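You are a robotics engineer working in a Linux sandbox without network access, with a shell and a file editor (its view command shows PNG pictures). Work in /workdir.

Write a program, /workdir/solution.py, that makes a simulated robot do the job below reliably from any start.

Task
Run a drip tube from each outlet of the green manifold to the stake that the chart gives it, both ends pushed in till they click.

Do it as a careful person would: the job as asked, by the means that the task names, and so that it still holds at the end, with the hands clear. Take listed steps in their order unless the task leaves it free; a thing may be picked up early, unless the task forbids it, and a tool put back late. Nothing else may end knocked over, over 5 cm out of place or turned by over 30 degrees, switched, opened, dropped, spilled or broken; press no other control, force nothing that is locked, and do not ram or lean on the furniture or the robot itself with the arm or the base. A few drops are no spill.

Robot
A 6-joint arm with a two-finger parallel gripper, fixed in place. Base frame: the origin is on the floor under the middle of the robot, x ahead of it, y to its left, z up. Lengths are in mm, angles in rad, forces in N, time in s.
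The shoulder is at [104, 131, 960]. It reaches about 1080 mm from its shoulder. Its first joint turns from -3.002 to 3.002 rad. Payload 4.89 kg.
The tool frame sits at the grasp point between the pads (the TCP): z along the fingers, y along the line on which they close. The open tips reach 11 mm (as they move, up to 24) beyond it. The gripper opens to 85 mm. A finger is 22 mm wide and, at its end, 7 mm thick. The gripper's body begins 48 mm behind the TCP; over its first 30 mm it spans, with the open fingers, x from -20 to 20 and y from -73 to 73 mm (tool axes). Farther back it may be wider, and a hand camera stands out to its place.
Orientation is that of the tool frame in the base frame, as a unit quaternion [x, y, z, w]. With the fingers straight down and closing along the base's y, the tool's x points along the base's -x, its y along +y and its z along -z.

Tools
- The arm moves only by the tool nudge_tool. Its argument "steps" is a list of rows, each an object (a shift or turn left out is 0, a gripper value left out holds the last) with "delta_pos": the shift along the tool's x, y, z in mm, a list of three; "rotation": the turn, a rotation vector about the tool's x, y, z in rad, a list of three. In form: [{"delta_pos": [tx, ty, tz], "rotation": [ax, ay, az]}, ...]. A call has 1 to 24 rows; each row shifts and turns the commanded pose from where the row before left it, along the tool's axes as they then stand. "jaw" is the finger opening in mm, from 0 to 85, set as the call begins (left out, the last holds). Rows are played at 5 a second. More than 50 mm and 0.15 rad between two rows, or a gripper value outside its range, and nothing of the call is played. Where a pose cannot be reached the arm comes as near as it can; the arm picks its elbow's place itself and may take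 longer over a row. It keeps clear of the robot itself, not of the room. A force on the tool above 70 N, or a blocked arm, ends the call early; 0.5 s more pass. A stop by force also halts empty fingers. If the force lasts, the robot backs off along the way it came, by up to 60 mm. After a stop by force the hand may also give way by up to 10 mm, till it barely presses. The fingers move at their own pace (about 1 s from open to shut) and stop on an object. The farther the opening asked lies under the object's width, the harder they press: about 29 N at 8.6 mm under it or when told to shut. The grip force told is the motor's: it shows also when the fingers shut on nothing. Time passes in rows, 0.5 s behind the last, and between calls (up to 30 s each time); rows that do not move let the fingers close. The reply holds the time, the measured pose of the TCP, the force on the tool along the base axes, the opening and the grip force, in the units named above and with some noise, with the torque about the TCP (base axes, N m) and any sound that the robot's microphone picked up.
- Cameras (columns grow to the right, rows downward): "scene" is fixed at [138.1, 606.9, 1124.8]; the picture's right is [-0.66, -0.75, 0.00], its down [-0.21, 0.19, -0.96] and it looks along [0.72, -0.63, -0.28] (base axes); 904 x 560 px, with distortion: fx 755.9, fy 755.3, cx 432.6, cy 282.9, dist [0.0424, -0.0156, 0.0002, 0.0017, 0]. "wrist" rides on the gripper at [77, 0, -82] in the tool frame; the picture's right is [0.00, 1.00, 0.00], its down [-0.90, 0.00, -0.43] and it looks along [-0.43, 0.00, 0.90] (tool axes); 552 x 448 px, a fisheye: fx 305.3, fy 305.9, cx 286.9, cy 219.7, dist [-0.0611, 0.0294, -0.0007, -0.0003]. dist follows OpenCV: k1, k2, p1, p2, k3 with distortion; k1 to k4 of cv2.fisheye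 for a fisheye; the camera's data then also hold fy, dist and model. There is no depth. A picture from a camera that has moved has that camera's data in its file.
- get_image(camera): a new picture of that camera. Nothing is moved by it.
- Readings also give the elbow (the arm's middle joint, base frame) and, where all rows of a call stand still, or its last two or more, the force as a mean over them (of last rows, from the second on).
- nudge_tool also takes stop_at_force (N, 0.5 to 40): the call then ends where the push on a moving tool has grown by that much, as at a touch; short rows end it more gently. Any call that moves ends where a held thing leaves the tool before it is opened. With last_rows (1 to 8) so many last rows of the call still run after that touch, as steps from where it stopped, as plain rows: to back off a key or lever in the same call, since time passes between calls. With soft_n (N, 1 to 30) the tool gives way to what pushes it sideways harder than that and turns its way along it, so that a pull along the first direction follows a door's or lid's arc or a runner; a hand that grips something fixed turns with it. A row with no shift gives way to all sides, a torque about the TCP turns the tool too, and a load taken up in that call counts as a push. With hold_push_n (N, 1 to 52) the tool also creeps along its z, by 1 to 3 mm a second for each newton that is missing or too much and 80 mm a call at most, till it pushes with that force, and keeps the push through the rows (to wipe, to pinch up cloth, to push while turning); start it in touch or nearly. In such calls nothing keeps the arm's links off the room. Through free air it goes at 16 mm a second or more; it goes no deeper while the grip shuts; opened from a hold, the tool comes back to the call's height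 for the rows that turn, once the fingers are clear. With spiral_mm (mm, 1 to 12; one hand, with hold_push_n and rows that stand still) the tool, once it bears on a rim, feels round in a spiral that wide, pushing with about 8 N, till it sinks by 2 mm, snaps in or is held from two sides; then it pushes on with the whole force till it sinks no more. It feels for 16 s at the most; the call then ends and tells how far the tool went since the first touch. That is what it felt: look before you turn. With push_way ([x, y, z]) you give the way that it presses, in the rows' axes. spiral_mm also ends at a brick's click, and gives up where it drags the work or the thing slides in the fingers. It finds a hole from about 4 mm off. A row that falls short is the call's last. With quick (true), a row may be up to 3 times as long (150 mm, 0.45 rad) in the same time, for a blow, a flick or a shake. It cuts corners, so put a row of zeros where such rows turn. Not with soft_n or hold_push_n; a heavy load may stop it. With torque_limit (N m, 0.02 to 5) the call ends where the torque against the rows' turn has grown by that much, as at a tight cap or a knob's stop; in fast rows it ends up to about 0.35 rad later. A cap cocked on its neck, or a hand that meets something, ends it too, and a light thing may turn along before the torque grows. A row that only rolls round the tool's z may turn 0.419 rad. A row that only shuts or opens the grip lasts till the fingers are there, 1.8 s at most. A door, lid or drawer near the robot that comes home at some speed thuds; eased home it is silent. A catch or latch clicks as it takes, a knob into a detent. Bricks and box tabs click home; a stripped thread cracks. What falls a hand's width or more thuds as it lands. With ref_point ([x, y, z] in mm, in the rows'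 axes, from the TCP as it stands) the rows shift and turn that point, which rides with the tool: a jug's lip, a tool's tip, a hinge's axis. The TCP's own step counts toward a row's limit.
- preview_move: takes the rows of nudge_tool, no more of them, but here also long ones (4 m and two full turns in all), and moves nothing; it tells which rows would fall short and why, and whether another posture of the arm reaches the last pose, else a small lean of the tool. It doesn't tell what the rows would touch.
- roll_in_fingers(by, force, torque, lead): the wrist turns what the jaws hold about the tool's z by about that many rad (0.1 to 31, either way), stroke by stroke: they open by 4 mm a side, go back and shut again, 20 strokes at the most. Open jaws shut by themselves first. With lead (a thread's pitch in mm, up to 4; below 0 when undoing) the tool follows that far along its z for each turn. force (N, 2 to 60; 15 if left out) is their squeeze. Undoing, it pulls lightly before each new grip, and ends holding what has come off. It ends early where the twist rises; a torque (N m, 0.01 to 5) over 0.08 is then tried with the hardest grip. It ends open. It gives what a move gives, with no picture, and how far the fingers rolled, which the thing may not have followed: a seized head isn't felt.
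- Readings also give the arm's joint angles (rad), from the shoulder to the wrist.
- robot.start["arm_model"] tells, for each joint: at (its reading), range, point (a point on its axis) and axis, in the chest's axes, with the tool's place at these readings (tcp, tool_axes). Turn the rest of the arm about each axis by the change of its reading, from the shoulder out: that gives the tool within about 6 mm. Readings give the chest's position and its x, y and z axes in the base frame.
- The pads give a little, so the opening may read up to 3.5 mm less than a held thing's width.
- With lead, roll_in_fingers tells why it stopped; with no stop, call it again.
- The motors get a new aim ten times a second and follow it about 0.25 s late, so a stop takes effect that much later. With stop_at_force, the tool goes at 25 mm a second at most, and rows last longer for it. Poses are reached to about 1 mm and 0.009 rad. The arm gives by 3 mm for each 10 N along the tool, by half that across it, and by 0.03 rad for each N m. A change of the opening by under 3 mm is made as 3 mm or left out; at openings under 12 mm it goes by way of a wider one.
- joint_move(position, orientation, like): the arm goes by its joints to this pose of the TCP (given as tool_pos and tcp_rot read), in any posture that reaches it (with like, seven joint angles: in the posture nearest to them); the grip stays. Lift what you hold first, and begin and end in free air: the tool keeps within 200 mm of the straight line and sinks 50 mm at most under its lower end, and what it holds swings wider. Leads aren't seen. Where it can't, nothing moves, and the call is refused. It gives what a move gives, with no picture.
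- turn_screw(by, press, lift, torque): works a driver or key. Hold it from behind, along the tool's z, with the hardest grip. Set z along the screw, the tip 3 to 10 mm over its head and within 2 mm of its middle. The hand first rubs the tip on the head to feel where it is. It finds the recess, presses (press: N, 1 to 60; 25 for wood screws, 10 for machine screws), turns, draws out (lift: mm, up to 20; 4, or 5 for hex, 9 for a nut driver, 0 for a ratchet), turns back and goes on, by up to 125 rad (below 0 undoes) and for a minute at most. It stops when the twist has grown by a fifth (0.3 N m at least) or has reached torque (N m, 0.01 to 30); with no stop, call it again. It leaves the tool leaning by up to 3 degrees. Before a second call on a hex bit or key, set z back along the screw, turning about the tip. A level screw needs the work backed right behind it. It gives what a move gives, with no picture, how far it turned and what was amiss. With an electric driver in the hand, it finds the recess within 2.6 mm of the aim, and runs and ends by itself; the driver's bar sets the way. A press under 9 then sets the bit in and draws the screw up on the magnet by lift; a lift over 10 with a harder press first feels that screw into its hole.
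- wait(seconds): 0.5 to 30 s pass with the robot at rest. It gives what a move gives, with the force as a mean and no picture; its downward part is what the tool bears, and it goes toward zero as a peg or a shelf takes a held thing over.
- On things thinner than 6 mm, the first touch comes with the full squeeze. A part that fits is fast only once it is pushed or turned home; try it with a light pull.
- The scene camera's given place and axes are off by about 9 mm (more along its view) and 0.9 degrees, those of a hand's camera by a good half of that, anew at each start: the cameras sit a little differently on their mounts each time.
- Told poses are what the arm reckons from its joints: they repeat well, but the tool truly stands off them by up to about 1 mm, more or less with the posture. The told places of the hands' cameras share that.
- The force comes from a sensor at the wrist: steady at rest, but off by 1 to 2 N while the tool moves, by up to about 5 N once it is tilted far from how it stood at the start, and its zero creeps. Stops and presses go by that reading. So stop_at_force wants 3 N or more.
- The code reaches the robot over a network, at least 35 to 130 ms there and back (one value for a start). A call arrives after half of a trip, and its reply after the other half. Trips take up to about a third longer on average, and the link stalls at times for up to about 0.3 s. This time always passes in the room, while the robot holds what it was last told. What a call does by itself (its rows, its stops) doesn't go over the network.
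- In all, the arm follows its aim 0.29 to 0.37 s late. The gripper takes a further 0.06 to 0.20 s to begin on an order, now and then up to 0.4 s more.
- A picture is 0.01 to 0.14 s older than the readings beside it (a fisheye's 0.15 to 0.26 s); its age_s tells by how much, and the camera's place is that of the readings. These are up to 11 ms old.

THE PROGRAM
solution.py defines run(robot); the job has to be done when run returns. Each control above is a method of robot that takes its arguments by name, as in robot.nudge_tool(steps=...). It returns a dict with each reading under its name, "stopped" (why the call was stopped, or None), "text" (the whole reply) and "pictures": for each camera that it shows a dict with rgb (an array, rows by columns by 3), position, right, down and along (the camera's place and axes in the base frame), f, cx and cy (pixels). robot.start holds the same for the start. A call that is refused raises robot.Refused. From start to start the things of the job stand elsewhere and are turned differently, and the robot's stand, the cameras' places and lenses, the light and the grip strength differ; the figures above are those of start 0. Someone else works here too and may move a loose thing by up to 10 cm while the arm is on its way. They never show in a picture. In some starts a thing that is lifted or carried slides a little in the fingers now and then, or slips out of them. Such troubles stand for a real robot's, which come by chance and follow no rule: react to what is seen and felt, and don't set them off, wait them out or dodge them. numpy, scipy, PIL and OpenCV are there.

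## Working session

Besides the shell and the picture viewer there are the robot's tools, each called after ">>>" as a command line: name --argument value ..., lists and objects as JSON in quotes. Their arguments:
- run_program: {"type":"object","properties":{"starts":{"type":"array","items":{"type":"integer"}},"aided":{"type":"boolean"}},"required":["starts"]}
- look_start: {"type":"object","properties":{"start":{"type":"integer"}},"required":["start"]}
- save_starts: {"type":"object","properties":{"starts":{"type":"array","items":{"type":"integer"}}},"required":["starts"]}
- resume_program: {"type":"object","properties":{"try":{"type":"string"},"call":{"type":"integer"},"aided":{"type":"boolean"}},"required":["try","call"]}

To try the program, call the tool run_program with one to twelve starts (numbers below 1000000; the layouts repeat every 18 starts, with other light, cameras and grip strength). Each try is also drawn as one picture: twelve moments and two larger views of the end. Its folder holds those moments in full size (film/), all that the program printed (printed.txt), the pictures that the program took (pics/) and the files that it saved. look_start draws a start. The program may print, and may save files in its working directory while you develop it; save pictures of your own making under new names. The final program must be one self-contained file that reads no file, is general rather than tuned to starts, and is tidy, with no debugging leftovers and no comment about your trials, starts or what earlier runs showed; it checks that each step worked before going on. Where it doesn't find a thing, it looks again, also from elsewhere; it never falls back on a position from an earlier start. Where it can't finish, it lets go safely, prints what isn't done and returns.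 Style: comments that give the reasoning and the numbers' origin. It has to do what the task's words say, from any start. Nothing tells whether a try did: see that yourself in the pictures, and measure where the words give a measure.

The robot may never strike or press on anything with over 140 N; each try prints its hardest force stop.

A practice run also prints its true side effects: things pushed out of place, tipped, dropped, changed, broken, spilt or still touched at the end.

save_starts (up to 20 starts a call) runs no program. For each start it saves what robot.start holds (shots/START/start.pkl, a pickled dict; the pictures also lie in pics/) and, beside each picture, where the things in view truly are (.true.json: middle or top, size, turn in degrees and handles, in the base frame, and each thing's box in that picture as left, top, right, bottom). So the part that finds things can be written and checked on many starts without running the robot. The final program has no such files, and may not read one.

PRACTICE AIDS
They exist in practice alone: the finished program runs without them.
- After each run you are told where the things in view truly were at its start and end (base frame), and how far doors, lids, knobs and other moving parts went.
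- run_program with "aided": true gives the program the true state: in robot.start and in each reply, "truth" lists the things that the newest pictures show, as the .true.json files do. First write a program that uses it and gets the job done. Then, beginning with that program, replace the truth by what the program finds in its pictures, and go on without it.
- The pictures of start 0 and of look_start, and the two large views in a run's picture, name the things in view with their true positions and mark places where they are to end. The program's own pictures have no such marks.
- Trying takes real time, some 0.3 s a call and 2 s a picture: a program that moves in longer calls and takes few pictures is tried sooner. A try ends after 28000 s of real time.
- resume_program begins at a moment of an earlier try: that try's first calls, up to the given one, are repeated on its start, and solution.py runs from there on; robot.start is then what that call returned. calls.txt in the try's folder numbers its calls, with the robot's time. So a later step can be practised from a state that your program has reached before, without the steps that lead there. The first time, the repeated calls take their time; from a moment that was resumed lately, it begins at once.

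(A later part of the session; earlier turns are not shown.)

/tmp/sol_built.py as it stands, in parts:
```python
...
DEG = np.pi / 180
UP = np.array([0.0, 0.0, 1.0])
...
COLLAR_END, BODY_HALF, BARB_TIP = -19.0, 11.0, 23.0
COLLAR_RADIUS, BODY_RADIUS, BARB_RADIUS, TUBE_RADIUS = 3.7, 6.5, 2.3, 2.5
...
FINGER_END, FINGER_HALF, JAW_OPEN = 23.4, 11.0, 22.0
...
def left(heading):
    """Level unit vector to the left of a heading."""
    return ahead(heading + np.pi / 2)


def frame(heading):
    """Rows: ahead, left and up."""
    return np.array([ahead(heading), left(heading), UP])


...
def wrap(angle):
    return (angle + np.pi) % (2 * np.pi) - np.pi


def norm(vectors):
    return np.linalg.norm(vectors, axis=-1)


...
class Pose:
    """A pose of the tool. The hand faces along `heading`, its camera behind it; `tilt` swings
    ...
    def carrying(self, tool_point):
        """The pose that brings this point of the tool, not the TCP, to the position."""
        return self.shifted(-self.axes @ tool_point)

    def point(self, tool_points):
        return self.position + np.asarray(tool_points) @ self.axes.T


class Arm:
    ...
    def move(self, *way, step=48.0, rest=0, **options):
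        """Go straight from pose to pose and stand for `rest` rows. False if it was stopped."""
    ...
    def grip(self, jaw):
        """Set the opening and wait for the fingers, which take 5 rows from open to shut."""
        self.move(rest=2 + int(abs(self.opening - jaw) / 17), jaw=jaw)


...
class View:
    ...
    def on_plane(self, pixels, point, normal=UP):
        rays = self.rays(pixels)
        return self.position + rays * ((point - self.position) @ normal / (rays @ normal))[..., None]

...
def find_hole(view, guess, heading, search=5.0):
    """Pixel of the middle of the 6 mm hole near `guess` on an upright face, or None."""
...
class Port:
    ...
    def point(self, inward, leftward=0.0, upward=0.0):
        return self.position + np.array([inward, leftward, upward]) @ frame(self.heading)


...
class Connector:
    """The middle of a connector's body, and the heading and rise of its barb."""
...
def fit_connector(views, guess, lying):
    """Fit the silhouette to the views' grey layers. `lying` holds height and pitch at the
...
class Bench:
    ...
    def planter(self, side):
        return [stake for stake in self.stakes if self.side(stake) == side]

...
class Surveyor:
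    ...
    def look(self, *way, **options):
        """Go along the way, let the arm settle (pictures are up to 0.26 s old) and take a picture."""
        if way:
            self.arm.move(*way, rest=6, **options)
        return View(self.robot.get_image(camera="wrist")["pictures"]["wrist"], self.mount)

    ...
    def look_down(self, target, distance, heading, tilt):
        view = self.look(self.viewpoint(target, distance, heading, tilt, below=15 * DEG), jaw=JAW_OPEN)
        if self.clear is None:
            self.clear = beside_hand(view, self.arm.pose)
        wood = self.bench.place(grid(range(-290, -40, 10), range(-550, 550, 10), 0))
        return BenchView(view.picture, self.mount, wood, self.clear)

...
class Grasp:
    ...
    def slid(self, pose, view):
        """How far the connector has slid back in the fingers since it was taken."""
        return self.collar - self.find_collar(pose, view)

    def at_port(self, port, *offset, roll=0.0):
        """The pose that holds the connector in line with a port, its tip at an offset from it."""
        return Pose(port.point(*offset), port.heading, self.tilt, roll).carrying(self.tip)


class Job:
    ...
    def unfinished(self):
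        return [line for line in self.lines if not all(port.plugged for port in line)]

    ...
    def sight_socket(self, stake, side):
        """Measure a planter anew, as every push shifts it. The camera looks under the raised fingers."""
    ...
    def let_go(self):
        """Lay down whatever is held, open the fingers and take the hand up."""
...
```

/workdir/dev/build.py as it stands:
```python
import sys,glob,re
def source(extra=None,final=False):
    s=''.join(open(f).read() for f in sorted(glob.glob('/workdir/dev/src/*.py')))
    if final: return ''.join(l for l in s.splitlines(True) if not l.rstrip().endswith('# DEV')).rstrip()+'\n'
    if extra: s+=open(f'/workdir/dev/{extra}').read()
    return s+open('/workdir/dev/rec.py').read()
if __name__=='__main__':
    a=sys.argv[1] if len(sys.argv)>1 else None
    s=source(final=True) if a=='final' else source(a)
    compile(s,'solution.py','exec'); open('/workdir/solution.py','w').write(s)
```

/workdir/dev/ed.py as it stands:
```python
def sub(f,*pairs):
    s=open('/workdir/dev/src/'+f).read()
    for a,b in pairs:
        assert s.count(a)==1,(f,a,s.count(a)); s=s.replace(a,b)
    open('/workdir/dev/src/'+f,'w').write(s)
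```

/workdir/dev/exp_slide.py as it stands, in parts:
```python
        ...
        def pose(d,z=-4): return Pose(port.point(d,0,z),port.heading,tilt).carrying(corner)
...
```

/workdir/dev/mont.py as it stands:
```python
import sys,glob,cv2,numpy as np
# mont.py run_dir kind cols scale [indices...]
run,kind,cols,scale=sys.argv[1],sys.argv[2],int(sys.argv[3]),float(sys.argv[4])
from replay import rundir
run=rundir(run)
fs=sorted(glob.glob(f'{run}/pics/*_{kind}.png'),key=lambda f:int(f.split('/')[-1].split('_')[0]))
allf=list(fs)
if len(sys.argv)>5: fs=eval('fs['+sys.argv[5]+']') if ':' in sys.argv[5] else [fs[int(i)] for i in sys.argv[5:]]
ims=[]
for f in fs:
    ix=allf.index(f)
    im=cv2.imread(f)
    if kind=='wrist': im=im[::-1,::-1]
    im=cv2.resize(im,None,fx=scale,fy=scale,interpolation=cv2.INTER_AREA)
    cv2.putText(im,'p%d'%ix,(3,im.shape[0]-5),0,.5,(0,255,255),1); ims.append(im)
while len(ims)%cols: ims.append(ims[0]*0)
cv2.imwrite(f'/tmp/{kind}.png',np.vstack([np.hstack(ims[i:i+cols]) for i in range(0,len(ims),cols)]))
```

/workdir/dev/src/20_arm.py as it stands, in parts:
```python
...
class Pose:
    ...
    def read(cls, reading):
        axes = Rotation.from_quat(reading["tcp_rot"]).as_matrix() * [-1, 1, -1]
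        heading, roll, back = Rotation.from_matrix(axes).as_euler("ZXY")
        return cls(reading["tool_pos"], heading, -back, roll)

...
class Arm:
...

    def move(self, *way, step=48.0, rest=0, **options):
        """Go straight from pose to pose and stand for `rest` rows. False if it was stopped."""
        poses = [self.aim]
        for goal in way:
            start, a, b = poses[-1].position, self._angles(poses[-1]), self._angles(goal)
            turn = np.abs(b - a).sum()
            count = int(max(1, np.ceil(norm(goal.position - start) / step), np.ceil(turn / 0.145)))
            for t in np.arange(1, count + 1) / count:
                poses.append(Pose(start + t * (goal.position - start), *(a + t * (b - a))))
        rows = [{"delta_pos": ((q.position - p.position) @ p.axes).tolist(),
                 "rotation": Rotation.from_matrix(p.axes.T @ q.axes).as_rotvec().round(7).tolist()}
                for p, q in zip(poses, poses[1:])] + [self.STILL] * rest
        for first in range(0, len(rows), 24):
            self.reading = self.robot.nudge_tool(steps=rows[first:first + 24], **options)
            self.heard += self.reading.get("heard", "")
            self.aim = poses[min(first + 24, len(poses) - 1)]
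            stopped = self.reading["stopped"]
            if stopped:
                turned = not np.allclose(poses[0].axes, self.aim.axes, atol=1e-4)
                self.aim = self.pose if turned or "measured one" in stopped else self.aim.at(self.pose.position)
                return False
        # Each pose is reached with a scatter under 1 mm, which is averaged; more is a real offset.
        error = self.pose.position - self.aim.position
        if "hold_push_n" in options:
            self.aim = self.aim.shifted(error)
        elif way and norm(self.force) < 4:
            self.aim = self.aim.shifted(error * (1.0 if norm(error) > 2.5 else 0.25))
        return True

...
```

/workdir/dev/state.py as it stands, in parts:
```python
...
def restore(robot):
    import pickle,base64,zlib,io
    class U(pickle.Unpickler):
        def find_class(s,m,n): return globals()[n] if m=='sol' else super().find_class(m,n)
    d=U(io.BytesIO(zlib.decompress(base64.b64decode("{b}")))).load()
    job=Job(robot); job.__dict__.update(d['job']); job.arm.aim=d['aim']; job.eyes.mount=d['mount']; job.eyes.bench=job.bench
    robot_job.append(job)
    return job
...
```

```bash
cd /workdir; for s in 0 2 11 4; do echo == $s; grep -v "adjust\|chart" runs/019_start$s/out.txt | cut -d']' -f2-; done
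```

```text
== 0
 1 [ 25.2  191.05 102.09] 0.2:0.2/-0 0.8:0.7/-0 1.3:4.5/-0 1.9:4.5/-0 3.0:4.2/-0 4.3:4.0/-1 4.8:4.2/-1 6.9:4.5/-1 6.9:4.5/-1 8.1:3.6/-1 8.9:3.8/-1 10.2:3.9/-2 10.7:4.6/-1 12.6:4.4/-2 13.5:3.4/-2 14.0:3.4/-1 14.9:4.0/-1
 1 13.0:0.4/-0 13.6:0.4/-0 15.1:0.0/-0 15.4:3.8/-0 15.4:4.6/-0 17.1:4.5/-0 17.9:4.1/-0 18.0:5.2/-2 20.3:4.6/-1
 -1 [ -34.32 -336.96  101.81] 0.6:0.1/-1 0.8:2.3/-0 1.4:2.7/-1 2.5:2.5/-1 3.5:3.3/-1 4.8:2.7/-1 5.9:2.8/-1 6.5:3.0/-1 8.1:3.2/-1 8.6:3.2/-1 10.0:2.9/-1 10.8:3.1/-1 12.5:3.3/-2 13.4:3.4/-2 14.2:3.0/-1 14.9:3.0/-1 15.5:3.2/-1
 -1 13.6:0.0/-0 15.1:0.1/-0 15.1:0.1/-0 15.6:2.2/-1 16.4:2.9/-1 17.4:2.9/-0 18.7:2.6/-0 19.5:2.7/0 20.9:3.0/-0
== 2
 1 [-17.94 189.54 102.19] -0.3:0.5/0 0.5:1.4/-0 0.5:3.8/-0 1.9:6.1/-1 1.9:7.4/-3 3.7:5.8/-2 5.1:6.1/-2 6.3:5.4/-1 6.4:7.2/-1 7.8:5.4/-0 8.3:5.8/-0 10.4:6.0/-2 10.9:5.4/-1 12.1:5.4/-1 12.1:6.7/-1 13.9:5.4/-1 15.6:5.3/-1
 1 13.5:0.1/0 14.6:0.0/-0 15.3:0.3/0 15.3:2.9/-0 16.0:4.9/-1 16.1:6.2/-1 17.5:5.8/-1 18.5:6.0/-1 19.3:6.1/-1
 -1 [ -11.18 -342.83  101.86] -0.1:0.4/0 0.8:2.9/1 0.8:3.9/-0 2.6:3.5/-0 3.8:3.0/0 5.2:3.5/0 5.2:3.6/0 6.9:3.2/0 8.0:3.5/-1 9.0:3.6/-0 9.0:3.7/0 11.1:3.7/-1 12.1:3.6/-0 12.7:3.5/-1 13.8:3.3/-1 14.8:3.0/-0 16.1:3.5/-1
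 -1 13.4:-0.1/0 14.4:-0.1/0 15.2:-0.2/0 15.7:0.2/0 15.7:3.1/0 17.3:2.7/0 18.4:3.1/0 19.7:3.8/0 21.0:3.7/0
== 11
 1 [-25.87 192.09 102.01] -0.2:-0.2/1 0.5:-0.2/0 1.5:2.0/0 2.1:2.2/1 3.5:2.4/1 4.2:2.4/0 5.8:2.9/0 6.6:3.2/0 8.7:2.4/1 8.7:1.5/0 9.8:3.3/0 10.8:2.6/0 12.1:2.1/0 13.0:2.7/-0 13.9:2.5/-0 15.0:2.8/-0 15.8:2.8/-0
 1 13.3:0.1/0 14.8:-0.0/1 15.3:0.1/1 15.7:1.3/0 16.3:2.6/0 17.8:2.3/0 18.4:2.8/1 19.4:2.6/1 21.5:2.4/1
 -1 [ -10.44 -334.25  101.66] 0.4:0.9/-1 0.3:2.3/-1 1.2:4.2/-2 2.1:3.9/-2 3.7:4.5/-2 4.7:4.4/-2 5.6:4.5/-2 5.6:5.2/-1 7.5:4.1/-0 9.0:4.1/-0 9.6:3.5/-0 10.4:4.2/-1 11.1:4.2/-2 13.0:4.0/-1 13.9:4.7/-1 14.8:4.6/-1 16.1:4.0/-1
 -1 13.7:-0.4/-0 14.6:-0.1/-1 15.2:0.4/-0 15.9:2.7/-1 15.9:3.2/-1 17.0:4.2/-0 18.6:3.9/0 19.9:3.4/-0 20.4:3.8/-1
== 4
 1 [ 15.92 198.46 102.29] -0.3:0.4/-0 0.6:1.7/-1 1.4:2.5/-0 3.4:1.6/-0 4.0:2.4/-0 5.1:1.8/-0 5.7:1.9/-1 6.5:2.5/-1 7.8:1.9/-1 8.7:2.0/-1 10.5:2.0/-0 11.1:1.7/-1 12.0:2.0/-0 13.3:1.8/-0 13.8:1.7/0 15.1:1.5/-0 16.0:2.2/-1
 1 12.2:-0.1/-0 14.7:0.2/-0 14.7:0.2/-0 15.9:-0.1/-0 17.4:1.8/-0 17.8:2.3/-0 18.7:2.3/-0 20.3:2.3/-0 21.5:2.1/-0
 -1 [   0.13 -336.59  102.34] -0.2:0.1/-0 0.7:1.2/-1 1.8:1.2/-0 2.4:1.0/-0 3.4:1.3/-1 5.2:1.3/-0 5.7:1.6/-0 7.0:0.8/-0 8.0:1.2/-0 8.5:1.5/-1 10.3:1.2/-0 11.1:0.9/0 12.3:1.0/0 13.5:1.2/0 13.5:1.1/-0 15.1:1.5/-0 16.2:2.0/0
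 -1 13.0:-0.3/-0 13.7:-0.3/0 15.3:-0.1/0 16.0:-0.2/-0 16.5:1.3/-0 17.6:1.7/-0 19.4:1.7/-0 19.4:1.9/0 21.7:1.5/-0
```

```bash
cd /workdir/dev; for s in 4 7 17; do grep " planter" ../runs/017_start$s/out.txt | cut -d']' -f2- | tr '\n' ';'; echo; done; cat > exp_hold.py <<'E'
def run(robot):
    job=restore(robot); arm,eyes,grasp=job.arm,job.eyes,job.grasp
    port=job.unfinished()[0][1]; F=frame(port.heading); home=port.position.copy()
    off=np.zeros(2)
    def go(d):
        arm.heard=''
        arm.move(grasp.at_port(port,d,*off),rest=3,step=4)
        p,f=F@(arm.pose.point(grasp.tip)-port.position),F@(idle-arm.force)
        if p[0]>1: off[:]-=np.clip(.2*f[1:],-.5,.5)
        print(round(d,1),p.round(1),f.round(1),arm.heard); return p[0],f[0]
    def sight():
        arm.move(grasp.at_port(port,-20),step=8)
        job.sight_socket(port,1); print('HOLE at',F@(port.position-home))
        v=eyes.look(grasp.at_port(port,-17,0,30),grasp.at_port(port,-15),step=15); print('slid',grasp.slid(arm.pose,v))
    def attempt():
        d=-3; go(d); d=0; f=0
        while True:
            d+=1 if f<10 else 1.5
            p,f=go(d)
            if 'snap' in arm.heard or f>33 or p>14 or (p>7.5 and f<3.8): break
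        eyes.look()
        d=p
        for i in range(22):
            d-=1.5; p,f=go(d)
            if p<-1: break
    arm.move(rest=4); idle=arm.force
    attempt(); sight()
    for shove in (5,):
        arm.move(grasp.at_port(port,-5,0,-8)); arm.move(grasp.at_port(port,shove+1,0,-8),step=2); arm.move(grasp.at_port(port,-5,0,-8))
        sight(); attempt(); sight()
E
python3 state.py 17_11 130 exp_hold.py
```

```text
 planter [0.3-0.j  0.1-0.2j 0.1-0.1j] 0.0; planter [ 0. -0.1j -0.1-0.1j] 0.1; planter [-0.+0.1j] 0.0; planter [-0.3-0.2j -0.2-0.1j -0.3+0.2j] -0.0; planter [-0.1-0.1j -0.2+0.1j] -0.1;
 planter [0.3+0.5j 0.3+0.7j 0.1-0.1j] -0.0; planter [-0.1-0.1j -0.1-0.j ] 0.0; planter [2.7+0.9j] 0.0; planter [-0. -0.1j -0.2+0.4j -0.4+0.8j] -0.1; planter [-0.1-0.2j -0.1+0.1j] -0.0; planter [0.5-0.6j] 0.0;
 planter [ 0.2+0.1j  0.3+0.3j -0.1-0.4j] -0.2; planter [-0. +0.1j -0.2+0.3j] 0.1; planter [0.3-0.1j] 0.0; planter [-0.1-0.1j -0.1+0.j   0. +0.2j] 0.1; planter [0.1+0.j  0. +0.2j] -0.0; planter [0.5-0.3j] 0.0;
72706
```

>>> resume_program --try "017_start11" --call 130

```text
start 11: the program ran to its end; ended at 383 s after 69 calls; force stops 0; side effects: dl tube5 a is still touched; picture: runs/020_start11/film.png
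truly, at the start (base frame, mm): drip tube middle [662.0, 102.0, 736.0]; tube connector middle [612.0, 325.0, 739.0], turned -163.0 degrees; tube connector middle [655.0, -125.0, 739.0], turned -4.0 degrees; drip tube middle [700.0, 99.0, 736.0]; tube connector middle [720.0, 327.0, 739.0], turned 0.0 degrees; tube connector middle [670.0, -127.0, 739.0], turned 4.0 degrees; drip tube middle [729.0, -48.0, 736.0]; tube connector middle [731.0, 180.0, 739.0], turned -12.0 degrees; tube connector middle [774.0, -273.0, 739.0], turned -163.0 degrees; drip tube middle [770.0, 102.0, 738.0]; tube connector middle [817.0, 325.0, 740.0], turned -109.0 degrees; tube connector middle [737.0, -120.0, 739.0], turned 22.0 degrees; drip tube middle [828.0, 38.0, 736.0]; tube connector middle [805.0, 268.0, 739.0], turned 48.0 degrees; tube connector middle [855.0, -191.0, 739.0], turned 118.0 degrees; drip tube middle [834.0, 152.0, 737.0]
truly, at the end (base frame, mm): drip tube middle [662.0, 102.0, 736.0]; tube connector middle [612.0, 325.0, 739.0], turned -163.0 degrees; tube connector middle [655.0, -125.0, 739.0], turned -3.0 degrees; drip tube middle [700.0, 99.0, 736.0]; tube connector middle [719.0, 328.0, 739.0], turned 1.0 degrees; tube connector middle [670.0, -127.0, 739.0], turned 0.0 degrees; drip tube middle [729.0, -48.0, 736.0]; tube connector middle [731.0, 180.0, 739.0], turned -10.0 degrees; tube connector middle [774.0, -273.0, 739.0], turned -165.0 degrees; drip tube middle [770.0, 102.0, 738.0]; tube connector middle [813.0, 325.0, 740.0], turned -8.0 degrees; tube connector middle [736.0, -120.0, 739.0], turned -170.0 degrees; drip tube middle [829.0, 38.0, 736.0]; tube connector middle [804.0, 268.0, 739.0], turned 22.0 degrees; tube connector middle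 [858.0, -191.0, 739.0], turned -179.0 degrees; drip tube middle [747.0, 158.0, 802.0]
```

```bash
cd /workdir; cut -d']' -f2- runs/020_start11/out.txt
```

```text
 -3 [-2.9 -0.1 -0.3] [0.8 0.2 0.4] 
 1 [ 0.7  0.4 -0.1] [0.5 0.  0.6] 
 2 [ 1.8 -0.1 -1.4] [2.3 0.1 3.1] 
 3 [ 2.1 -0.  -1.4] [ 4.7 -0.2  3.1] 
 4 [ 2.2  0.1 -1.6] [ 5.5 -0.2  3. ] 
 5 [ 2.9 -0.1 -1.3] [ 8.8 -0.3  0.7] 
 6 [ 3.5  0.2 -1.5] [11.4  1.3 -0.4] 
 7.5 [ 3.9  0.3 -1.6] [13.8  0.3 -0.9] 
 9.0 [ 6.1  0.2 -1.6] [11.9  1.9 -0.2] 
 10.5 [ 6.3  0.2 -1.5] [15.8  1.1 -0.7] 
 12.0 [ 7.6 -0.2 -1.4] [15.9  1.4 -1. ] 
 13.5 [ 8.7 -0.8 -1.4] [15.9  1.7 -1.3] 
 15.0 [10.4 -1.2 -1.7] [15.6  2.   1.2] 
 16.5 [12.6 -2.4 -1.4] [15.8  3.  -0.2] 
 18.0 [13.6 -2.7 -1.3] [15.9  3.1  0. ] 
 19.5 [19.7 -3.1 -1.8] [3.3 0.9 1.9] 
 18.2 [18.5 -2.5 -1.9] [-1.6  0.7  2.9] 
 16.7 [17.8 -2.7 -1.8] [-2.1  0.6  0.7] 
 15.2 [15.2 -2.7 -1.7] [-2.2 -0.8  0.3] 
 13.7 [14.1 -2.8 -1.9] [-2.1  0.3 -0.4] 
 12.2 [12.5 -2.9 -2.2] [-2.5 -0.4  0. ] 
 10.7 [10.6 -2.8 -2. ] [-2.2 -0.8  0.1] 
 9.2 [ 8.8 -3.3 -1.8] [-1.8 -0.7  2.2] 
 7.7 [ 8.1 -3.1 -1.9] [-2.5 -0.1  0.8] 
 6.2 [ 6.4 -2.8 -1.9] [-3.1 -0.5  1.1] 
 4.7 [ 5.2 -2.6 -2.1] [-2.5 -0.3  0.8] 
 3.2 [ 2.9 -2.7 -2.1] [-1.2 -0.2 -1.5] 
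 1.7 [ 2.4 -2.7 -2.1] [-2.5 -0.  -2.3] 
 0.2 [ 0.4 -2.3 -2.1] [-2.6  0.2 -1.4] 
 -1.3 [-1.1 -2.1 -2. ] [-2.6  0.4 -1. ] 
 planter [-16.9-6.2j -12.1-5.7j -21.7-6.2j] -3.8
 HOLE at [-21.95  -5.48   0.  ]
 slid -1.75
 planter [ 0. -0.j  -0.2+0.3j -0. +0.1j] 0.1
 HOLE at [-21.97  -5.39   0.  ]
 slid -0.5
 -3 [-3.4 -1.7 -2.2] [ 0.9 -0.1 -0. ] 
 1 [ 0.4 -2.7 -2.1] [0.3 0.  0.8] 
 2 [ 1.7 -2.8 -2.2] [ 0.7  0.2 -0.3] 
 3 [ 2.5 -2.  -2.2] [ 0.7 -0.2  0.1] 
 4 [ 3.1 -2.9 -2.2] [1.  0.2 0.4] 
 5 [ 4.5 -3.1 -2.1] [ 0.3 -0.   0. ] 
 6 [ 6.3 -3.3 -2. ] [ 0.9 -0.3  0.1] 
 7 [ 7.  -2.6 -2.4] [ 0.6 -0.1  0.1] 
 8 [ 8.2 -2.8 -2.2] [ 0.8 -0.2  0.2] 
 6.7 [ 6.9 -2.7 -2.5] [ 0.6 -0.   0. ] 
 5.2 [ 5.5 -2.5 -2.5] [-0.1  0.3  0.1] 
 3.7 [ 3.9 -2.5 -1.8] [0.6 0.9 0.1] 
 2.2 [ 1.2 -3.  -1.9] [0.2 0.1 0.3] 
 0.7 [ 0.8 -2.4 -1.9] [0.7 0.1 0.3] 
 -0.8 [-1.6 -2.6 -3. ] [0.2 0.2 0.4] 
 planter [-0.2-0.4j -0.4-0.4j -0.4-0.2j] -0.0
 HOLE at [-22.4   -5.59   0.  ]
 slid 1.75
```

```bash
cd /workdir/dev; grep "  log" ../runs/017_start0/out.txt | sed -n 2p | cut -c1-900; cat > exp_sq.py <<'E'
def run(robot):
    job=restore(robot); arm,eyes,grasp=job.arm,job.eyes,job.grasp
    port=job.unfinished()[0][1]; F=frame(port.heading); home=port.position.copy()
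    others=sorted([s for s in job.bench.planter(1) if s is not port],key=lambda s:norm(s.position-port.position))
    off=np.zeros(2)
    def go(d):
        arm.heard=''
        arm.move(grasp.at_port(port,d,*off),rest=3,step=4)
        p,f=F@(arm.pose.point(grasp.tip)-port.position),F@(idle-arm.force)
        if p[0]>1: off[:]-=np.clip(.2*f[1:],-.5,.5)
        print(round(d,1),p.round(1),f.round(1),arm.heard); return p[0],f[0]
    def shift(v):
        print('planter',*[None if p is None else (F@(v.on_plane(p,s.position)-s.position))[:2] for s in others for p in [find_hole(v,s.position,s.heading,12)]])
    def measure(depth):
        c=Connector(port.point(depth-BARB_TIP),port.heading)
        vs=[eyes.look_down(c.position+s*left(c.heading),210,c.heading,0) for s in (60,-60)]
        c=fit_connector(vs,c,False); shift(vs[0])
        print('conn',F@(c.position-port.position),'tip',F@(c.point(BARB_TIP)-port.position),'yaw',wrap(c.heading-port.heading)/DEG,'pitch',c.pitch/DEG,c.match); return c
    arm.move(rest=4); idle=arm.force
    go(-3); d=1
    while True:
        d+=1; p,f=go(d)
        if p>5.3 or f>15: break
    go(p); arm.grip(JAW_OPEN); eyes.look(); job.grasp=None; job.let_go()
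    c=measure(p)
    lean=8*DEG
    rear=c.point(-BODY_HALF)
    # front pad's lower rear corner beside the collar
    def sq(o,dz=0,dx=0): return Pose(rear+dz*UP,port.heading+90*DEG,0,-lean).carrying([11+COLLAR_RADIUS+dx,o/2,19.3-3])
    span=26+22+12-(F@(c.point(BARB_TIP)-port.position))[0]
    eyes.look(sq(span,70,2),jaw=span+10)
    ok=arm.move(sq(span,0,2),step=4,stop_at_force=4); print(ok,F@(idle-arm.force))
    eyes.look(sq(span,0,0.2)); print(F@(idle-arm.force)); robot.get_image(camera='scene')
    for jaw in (span,span-4,0,0):
        arm.heard=''; arm.move(rest=5,jaw=jaw); print('jaw',jaw,arm.opening,arm.reading['grip_force'],F@(idle-arm.force),arm.heard)
        eyes.look()
    if 'snap' not in arm.heard: 
        pass
    arm.grip(span+6); arm.move(sq(span,0,3),sq(span,70,3),step=15)
    c=measure(12)
    arm.move(grasp.at_port(port,8,0,50),jaw=JAW_OPEN); t=F@(c.point(BARB_TIP)-port.position); off[:]=t[1],-1
    arm.move(grasp.at_port(port,t[0]-1,*off),step=8); idle=arm.force; arm.grip(0)
    for k in range(5): go(t[0]-1+k)
    go(t[0]-1); arm.grip(JAW_OPEN); job.let_go()
E
python3 state.py 17_11 130 exp_sq.py
```

```text
[c124 p37 270s]   log [(3.0, 0, 2.4, 0.1, 0.4, 1.4, 0.9, -1.8), (5.0, 0, 4.6, -0.0, 0.3, 3.5, 0.9, -2.5), (7.0, 0, 6.2, 0.1, 0.1, 5.1, 0.8, -2.8), (8.0, 0, 6.2, 0.1, 0.1, 5.4, 0.6, -3.0), (9.0, 0, 6.4, 0.0, 0.1, 9.6, 2.1, -2.7), (9.5, 2, 8.5, -0.3, -0.3, 2.3, 0.5, -0.8), (11.5, 2, 10.3, 0.0, -1.0, 5.0, 2.2, -1.5), (12.5, 2, 11.1, 0.2, -1.3, 2.8, 0.9, 0.1), (14.5, 2, 13.0, 0.1, -1.6, 4.3, 2.0, 0.3), (15.5, 2, 14.2, -0.1, -1.7, 3.8, 1.6, 0.1), (17.5, 2, 16.0, 0.1, -1.8, 4.7, 2.6, 1.1), (18.5, 2, 16.3, 0.3, -1.7, 4.2, 2.5, 2.1), (19.5, 2, 17.8, 0.2, -2.1, 1.5, 4.0, 2.6), (21.5, 2, 19.9, 0.6, -2.5, 2.2, 1.4, 3.5), (23.5, 2, 22.7, 1.0, -2.6, -0.4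, 0.1, 5.3)]
73859
```

>>> resume_program --try "017_start11" --call 130

```text
start 11: the program ran to its end; ended at 350 s after 51 calls; force stops 0; side effects: none; picture: runs/021_start11/film.png
truly, at the start (base frame, mm): drip tube middle [662.0, 102.0, 736.0]; tube connector middle [612.0, 325.0, 739.0], turned -163.0 degrees; tube connector middle [655.0, -125.0, 739.0], turned -4.0 degrees; drip tube middle [700.0, 99.0, 736.0]; tube connector middle [720.0, 327.0, 739.0], turned 0.0 degrees; tube connector middle [670.0, -127.0, 739.0], turned 4.0 degrees; drip tube middle [729.0, -48.0, 736.0]; tube connector middle [731.0, 180.0, 739.0], turned -12.0 degrees; tube connector middle [774.0, -273.0, 739.0], turned -163.0 degrees; drip tube middle [770.0, 102.0, 738.0]; tube connector middle [817.0, 325.0, 740.0], turned -109.0 degrees; tube connector middle [737.0, -120.0, 739.0], turned 22.0 degrees; drip tube middle [828.0, 38.0, 736.0]; tube connector middle [805.0, 268.0, 739.0], turned 48.0 degrees; tube connector middle [855.0, -191.0, 739.0], turned 118.0 degrees; drip tube middle [834.0, 152.0, 737.0]
truly, at the end (base frame, mm): drip tube middle [662.0, 102.0, 736.0]; tube connector middle [612.0, 325.0, 739.0], turned -163.0 degrees; tube connector middle [655.0, -125.0, 739.0], turned -3.0 degrees; drip tube middle [700.0, 99.0, 736.0]; tube connector middle [719.0, 328.0, 739.0], turned 4.0 degrees; tube connector middle [670.0, -127.0, 739.0], turned 5.0 degrees; drip tube middle [729.0, -48.0, 736.0]; tube connector middle [731.0, 180.0, 739.0], turned -11.0 degrees; tube connector middle [774.0, -273.0, 739.0], turned -164.0 degrees; drip tube middle [770.0, 102.0, 738.0]; tube connector middle [816.0, 325.0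, 740.0], turned -52.0 degrees; tube connector middle [737.0, -120.0, 739.0], turned -165.0 degrees; drip tube middle [829.0, 38.0, 736.0]; tube connector middle [804.0, 268.0, 739.0], turned 17.0 degrees; tube connector middle [858.0, -191.0, 739.0], turned -177.0 degrees; drip tube middle [744.0, 164.0, 746.0]
```

```bash
cd /workdir; cut -d' ' -f2,4- runs/021_start11/out.txt; python3 dev/mont.py 21_11 wrist 4 .9 1:13
```

```text
p0 -3 [-2.6 -0.1 -0.3] [0.8 0.2 0.4] 
p0 2 [ 1.3  0.1 -1.5] [2.5 1.3 2.2] 
p0 3 [ 2.   0.  -1.5] [4.8 0.9 2.3] 
p0 4 [ 2.2  0.  -1.5] [5.6 1.  2.1] 
p0 5 [ 2.7 -0.1 -1.6] [8.9 0.8 0.2] 
p0 6 [ 3.1 -0.  -1.5] [10.5  0.9 -0.4] 
p0 7 [ 3.3  0.3 -1.4] [12.2 -0.5 -0.9] 
p0 8 [ 3.7  0.3 -1.5] [14.1  0.8 -1.3] 
p0 9 [ 4.1  0.2 -1.6] [15.9 -0.5  0.1] 
p0 4.1 [ 3.7  0.1 -1.7] [ 4.  -1.2  2.5] 
p3 planter [ 0.48 -0.32] [ 0.27 -0.31]
p3 conn [ 7.51 -0.61 -6.28] tip [ 8.46 22.2  -9.01] yaw 87.60802009404229 pitch -6.8233260973801935 0.9795735218723451
p4 False [0.82 0.13 0.31]
p5 [ 2.45  0.52 -1.21]
p5 jaw 51.5416807657397 51.6 0.3 [ 2.88  0.28 -2.66] 
p6 jaw 47.5416807657397 47.6 1.5 [ 2.82  0.18 -0.52] 
p7 jaw 0 26.8 60.6 [ 2.69 -0.02 -2.27] 
p8 jaw 0 26.8 61.2 [ 1.72 -0.96 -3.89] 
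p11 planter None None
p11 conn [21.09 -0.31  0.67] tip [ 28.24   0.79 -21.16] yaw 8.734053092945844 pitch -71.66634883910088 0.8313557511981546
p11 27.2 [26.8  0.1 -1.1] [0.3 0.  0. ] 
p11 28.2 [27.7  1.  -1.4] [0.1 0.7 0.4] 
p11 29.2 [29.   0.6 -1.2] [-0.1  0.2  0.6] 
p11 30.2 [29.9  1.1 -1.1] [-0.5  0.3  0.3] 
p11 31.2 [31.2  1.4 -1.2] [-0.9  1.1  0.5] 
p11 27.2 [27.5  0.8 -1.3] [-0.7  0.9  0. ] 
```

View /tmp/wrist.png

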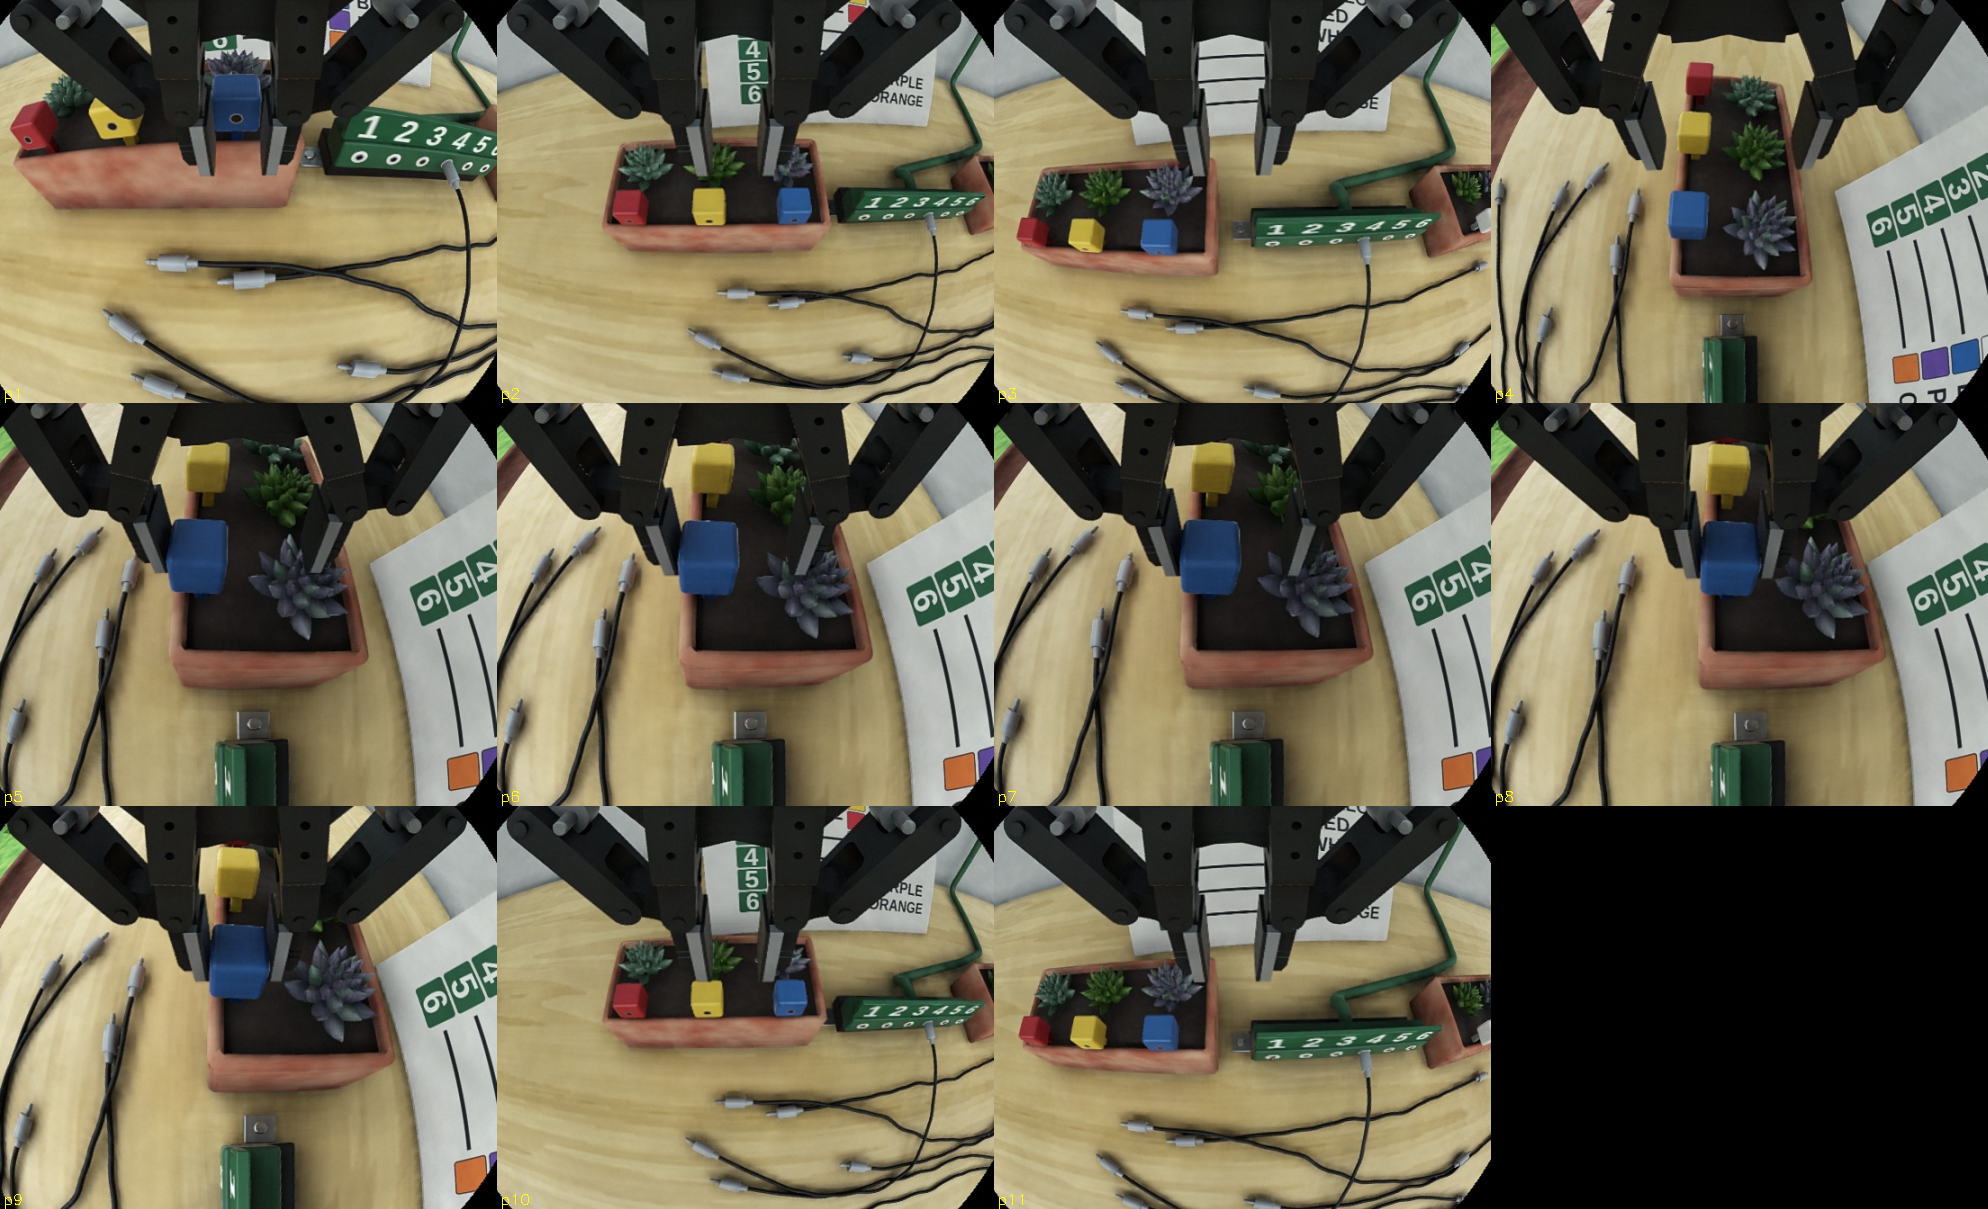

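```bash
cd /workdir/dev; python3 - <<'E'
from ed import sub
sub('20_arm.py',("def move(self, *way, step=48.0, rest=0, **options):","def move(self, *way, step=48.0, turn_step=0.145, rest=0, **options):"),("np.ceil(turn / 0.145)","np.ceil(turn / turn_step)"))
s=open('exp_sq.py').read()
s=s.replace("def go(d):","def go(d,*rolls):").replace("arm.move(grasp.at_port(port,d,*off),rest=3,step=4)","arm.move(*(grasp.at_port(port,d,*off,roll=r*DEG) for r in (*rolls,0)),rest=3,step=4,turn_step=.06)").replace("print(round(d,1),p","print(round(d,1),rolls,p")
s=s.replace("""        d+=1; p,f=go(d)
        if p>5.3 or f>15: break
""","""        d+=1; p,f=go(d)
        if p>5.3 or f>7.5: break
    for _ in range(8):
        if p>5.3: break
        d+=.5*(f<7); p,f=go(d,20,-20)
""")
s=s.replace("    c=measure(p)\n","    c=measure(p)\n    if abs(wrap(c.heading-port.heading))>.6: return\n")
open('exp_sq.py','w').write(s)
E
python3 state.py 17_11 130 exp_sq.py
```

```text
74079
```

>>> resume_program --try "017_start11" --call 130

```text
start 11: the program ran to its end; ended at 352 s after 31 calls; force stops 0; side effects: none; picture: runs/022_start11/film.png
truly, at the start (base frame, mm): drip tube middle [662.0, 102.0, 736.0]; tube connector middle [612.0, 325.0, 739.0], turned -163.0 degrees; tube connector middle [655.0, -125.0, 739.0], turned -4.0 degrees; drip tube middle [700.0, 99.0, 736.0]; tube connector middle [720.0, 327.0, 739.0], turned 0.0 degrees; tube connector middle [670.0, -127.0, 739.0], turned 4.0 degrees; drip tube middle [729.0, -48.0, 736.0]; tube connector middle [731.0, 180.0, 739.0], turned -12.0 degrees; tube connector middle [774.0, -273.0, 739.0], turned -163.0 degrees; drip tube middle [770.0, 102.0, 738.0]; tube connector middle [817.0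, 325.0, 740.0], turned -109.0 degrees; tube connector middle [737.0, -120.0, 739.0], turned 22.0 degrees; drip tube middle [828.0, 38.0, 736.0]; tube connector middle [805.0, 268.0, 739.0], turned 48.0 degrees; tube connector middle [855.0, -191.0, 739.0], turned 118.0 degrees; drip tube middle [834.0, 152.0, 737.0]
truly, at the end (base frame, mm): drip tube middle [662.0, 102.0, 736.0]; tube connector middle [612.0, 325.0, 739.0], turned -163.0 degrees; tube connector middle [655.0, -125.0, 739.0], turned -3.0 degrees; drip tube middle [700.0, 99.0, 736.0]; tube connector middle [719.0, 328.0, 739.0], turned 2.0 degrees; tube connector middle [670.0, -127.0, 739.0], turned 6.0 degrees; drip tube middle [729.0, -48.0, 736.0]; tube connector middle [731.0, 180.0, 739.0], turned -11.0 degrees; tube connector middle [774.0, -273.0, 739.0], turned -164.0 degrees; drip tube middle [770.0, 102.0, 738.0]; tube connector middle [811.0, 325.0, 739.0], turned 4.0 degrees; tube connector middle [736.0, -120.0, 739.0], turned -170.0 degrees; drip tube middle [829.0, 38.0, 736.0]; tube connector middle [804.0, 268.0, 739.0], turned 23.0 degrees; tube connector middle [858.0, -191.0, 739.0], turned -177.0 degrees; drip tube middle [763.0, 166.0, 747.0]
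```

```bash
cd /workdir; cut -d' ' -f2,4- runs/022_start11/out.txt; python3 dev/mont.py 22_11 wrist 3 .9 1 3 4 5 7 8
```

```text
p0 -3 () [-2.6 -0.1 -0.3] [0.8 0.2 0.4] 
p0 2 () [ 1.3  0.1 -1.5] [2.5 1.3 2.2] 
p0 3 () [ 2.   0.  -1.5] [4.8 0.9 2.3] 
p0 4 () [ 2.2  0.  -1.5] [5.6 1.  2.1] 
p0 5 () [ 2.7 -0.1 -1.6] [8.9 0.8 0.2] 
p0 5.0 (20, -20) [ 3.7  0.1 -1.4] [ 6.8 -0.1  0.9] 
p0 5.5 (20, -20) [ 4.   0.1 -1.5] [8.4 0.1 0.6] 
p0 5.5 (20, -20) [ 4.   0.2 -1.5] [ 7.7 -0.4 -0.3] 
p0 5.5 (20, -20) [ 4.1  0.2 -1.5] [ 8.3  0.7 -0.2] 
p0 5.5 (20, -20) [ 4.1  0.1 -1.6] [ 8.  -1.4  0.1] 
p0 5.5 (20, -20) [ 4.1  0.2 -1.6] [ 7.7 -0.3  0.1] 
p0 5.5 (20, -20) [ 4.2  0.1 -1.5] [ 7.9 -1.3 -0.2] 
p0 5.5 (20, -20) [ 4.2  0.2 -1.6] [ 7.6 -0.5 -0.2] 
p0 4.2 () [ 4.1  0.1 -1.6] [5.7 0.1 0.3] 
p3 planter [ 0.79 -0.03] [ 0.48 -0.  ]
p3 conn [ 7.51 -0.24 -6.04] tip [  9.8   21.57 -12.98] yaw 83.99606920074905 pitch -17.576743886138253 0.9747244911890673Traceback (most recent call last):
  File "/workdir/dev/mont.py", line 8, in <module>
    if len(sys.argv)>5: fs=eval('fs['+sys.argv[5]+']') if ':' in sys.argv[5] else [fs[int(i)] for i in sys.argv[5:]]
                                                                                   ~~^^^^^^^^
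IndexError: list index out of range
```

View /tmp/wrist.png

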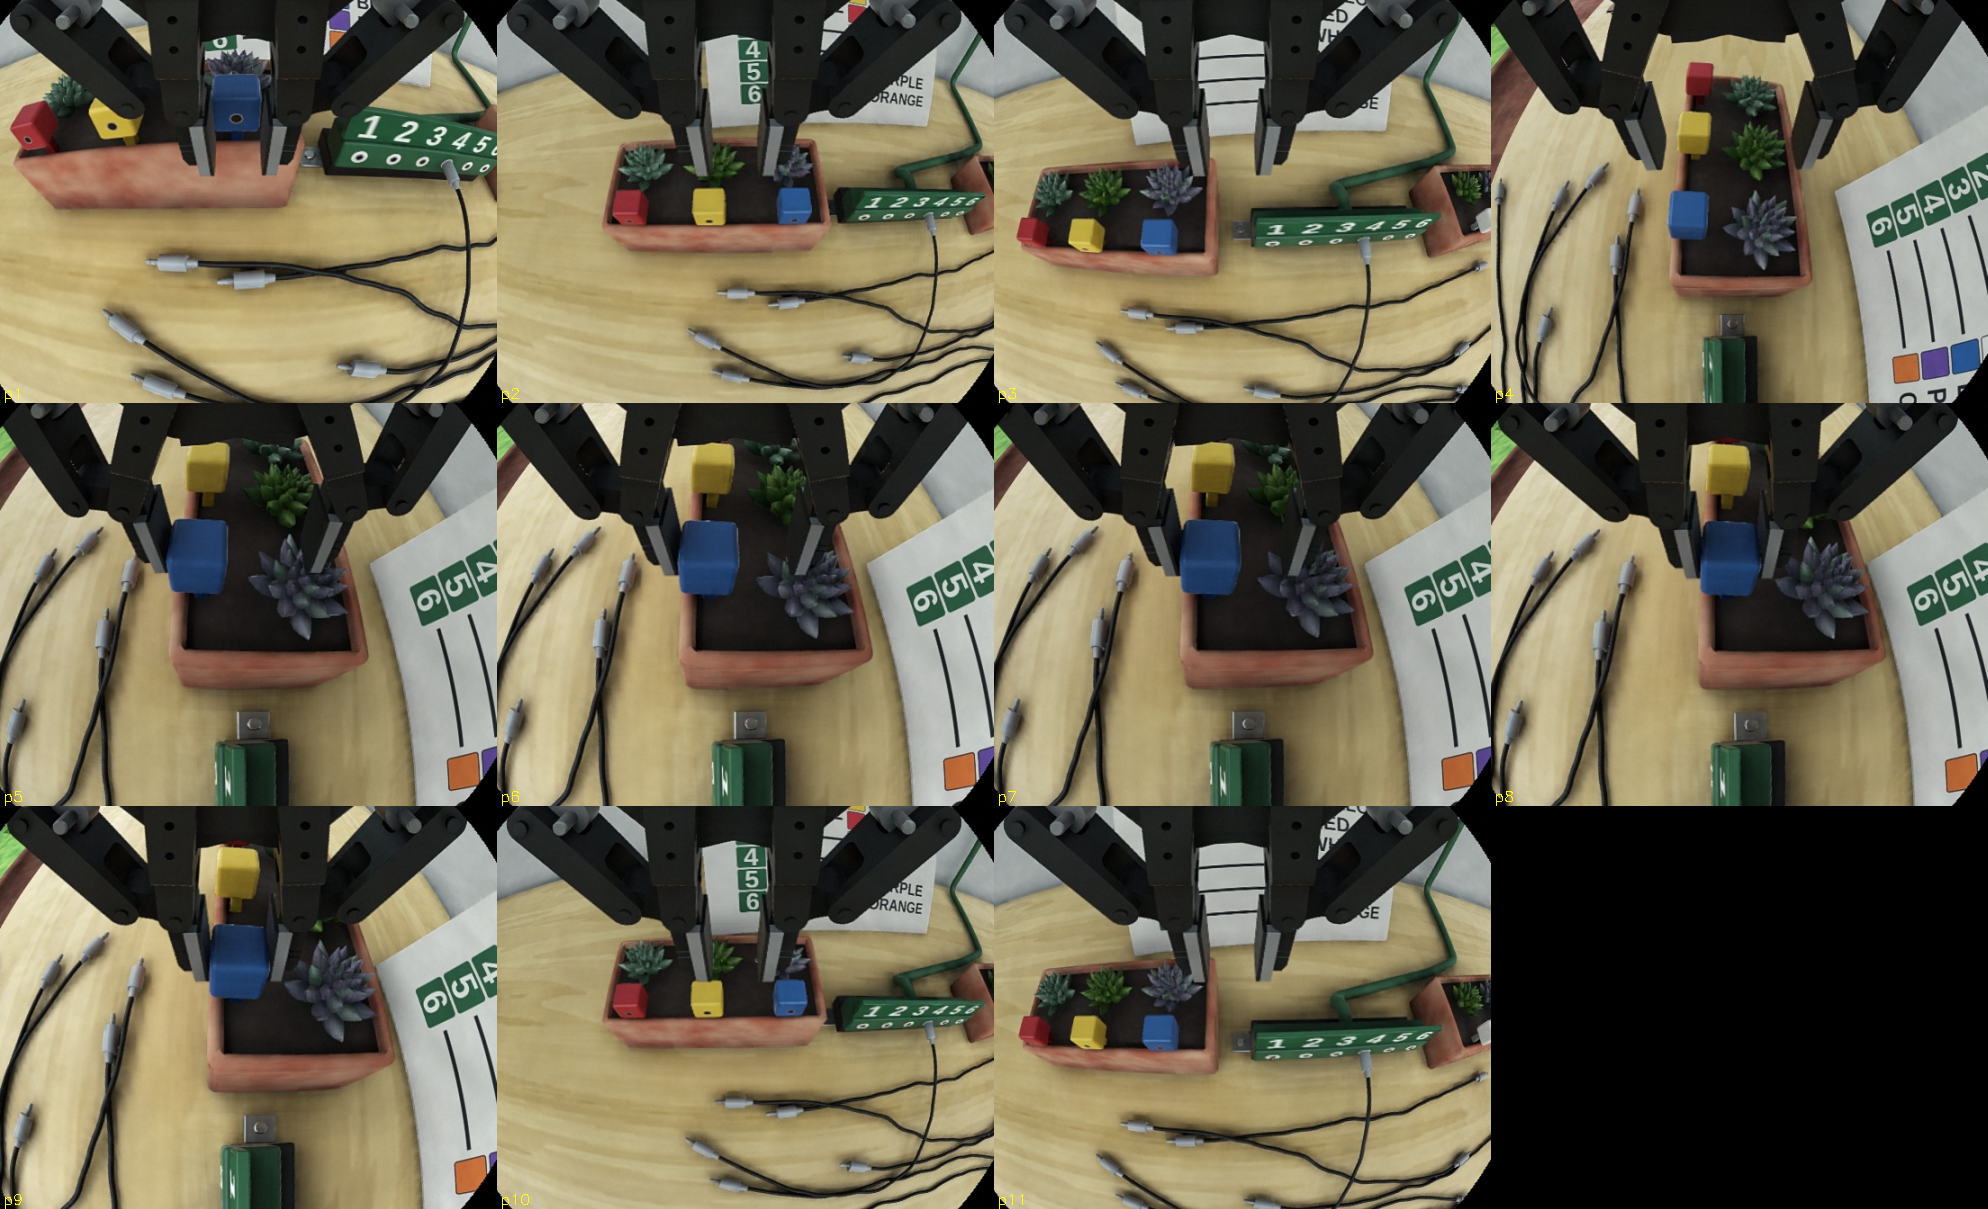

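```bash
cd /workdir/dev; sed -i 's/d+=.5\*(f<7); p,f=go(d,20,-20)/d+=.5; p,f=go(d,20,-20)/' exp_sq.py; python3 state.py 17_11 130 exp_sq.py
```

```text
74073
```

>>> resume_program --try "017_start11" --call 130

```text
start 11: the program ran to its end; ended at 364 s after 53 calls; force stops 0; side effects: none; picture: runs/023_start11/film.png
truly, at the start (base frame, mm): drip tube middle [662.0, 102.0, 736.0]; tube connector middle [612.0, 325.0, 739.0], turned -163.0 degrees; tube connector middle [655.0, -125.0, 739.0], turned -4.0 degrees; drip tube middle [700.0, 99.0, 736.0]; tube connector middle [720.0, 327.0, 739.0], turned 0.0 degrees; tube connector middle [670.0, -127.0, 739.0], turned 4.0 degrees; drip tube middle [729.0, -48.0, 736.0]; tube connector middle [731.0, 180.0, 739.0], turned -12.0 degrees; tube connector middle [774.0, -273.0, 739.0], turned -163.0 degrees; drip tube middle [770.0, 102.0, 738.0]; tube connector middle [817.0, 325.0, 740.0], turned -109.0 degrees; tube connector middle [737.0, -120.0, 739.0], turned 22.0 degrees; drip tube middle [828.0, 38.0, 736.0]; tube connector middle [805.0, 268.0, 739.0], turned 48.0 degrees; tube connector middle [855.0, -191.0, 739.0], turned 118.0 degrees; drip tube middle [834.0, 152.0, 737.0]
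truly, at the end (base frame, mm): drip tube middle [662.0, 102.0, 736.0]; tube connector middle [612.0, 325.0, 739.0], turned -163.0 degrees; tube connector middle [655.0, -125.0, 739.0], turned -3.0 degrees; drip tube middle [700.0, 99.0, 736.0]; tube connector middle [719.0, 328.0, 739.0], turned 3.0 degrees; tube connector middle [670.0, -127.0, 739.0], turned 2.0 degrees; drip tube middle [729.0, -48.0, 736.0]; tube connector middle [731.0, 180.0, 739.0], turned -11.0 degrees; tube connector middle [774.0, -273.0, 739.0], turned -164.0 degrees; drip tube middle [770.0, 102.0, 738.0]; tube connector middle [813.0, 325.0, 739.0], turned 2.0 degrees; tube connector middle [736.0, -120.0, 739.0], turned -171.0 degrees; drip tube middle [829.0, 38.0, 736.0]; tube connector middle [804.0, 268.0, 739.0], turned 15.0 degrees; tube connector middle [857.0, -191.0, 739.0], turned -175.0 degrees; drip tube middle [754.0, 160.0, 748.0]
```

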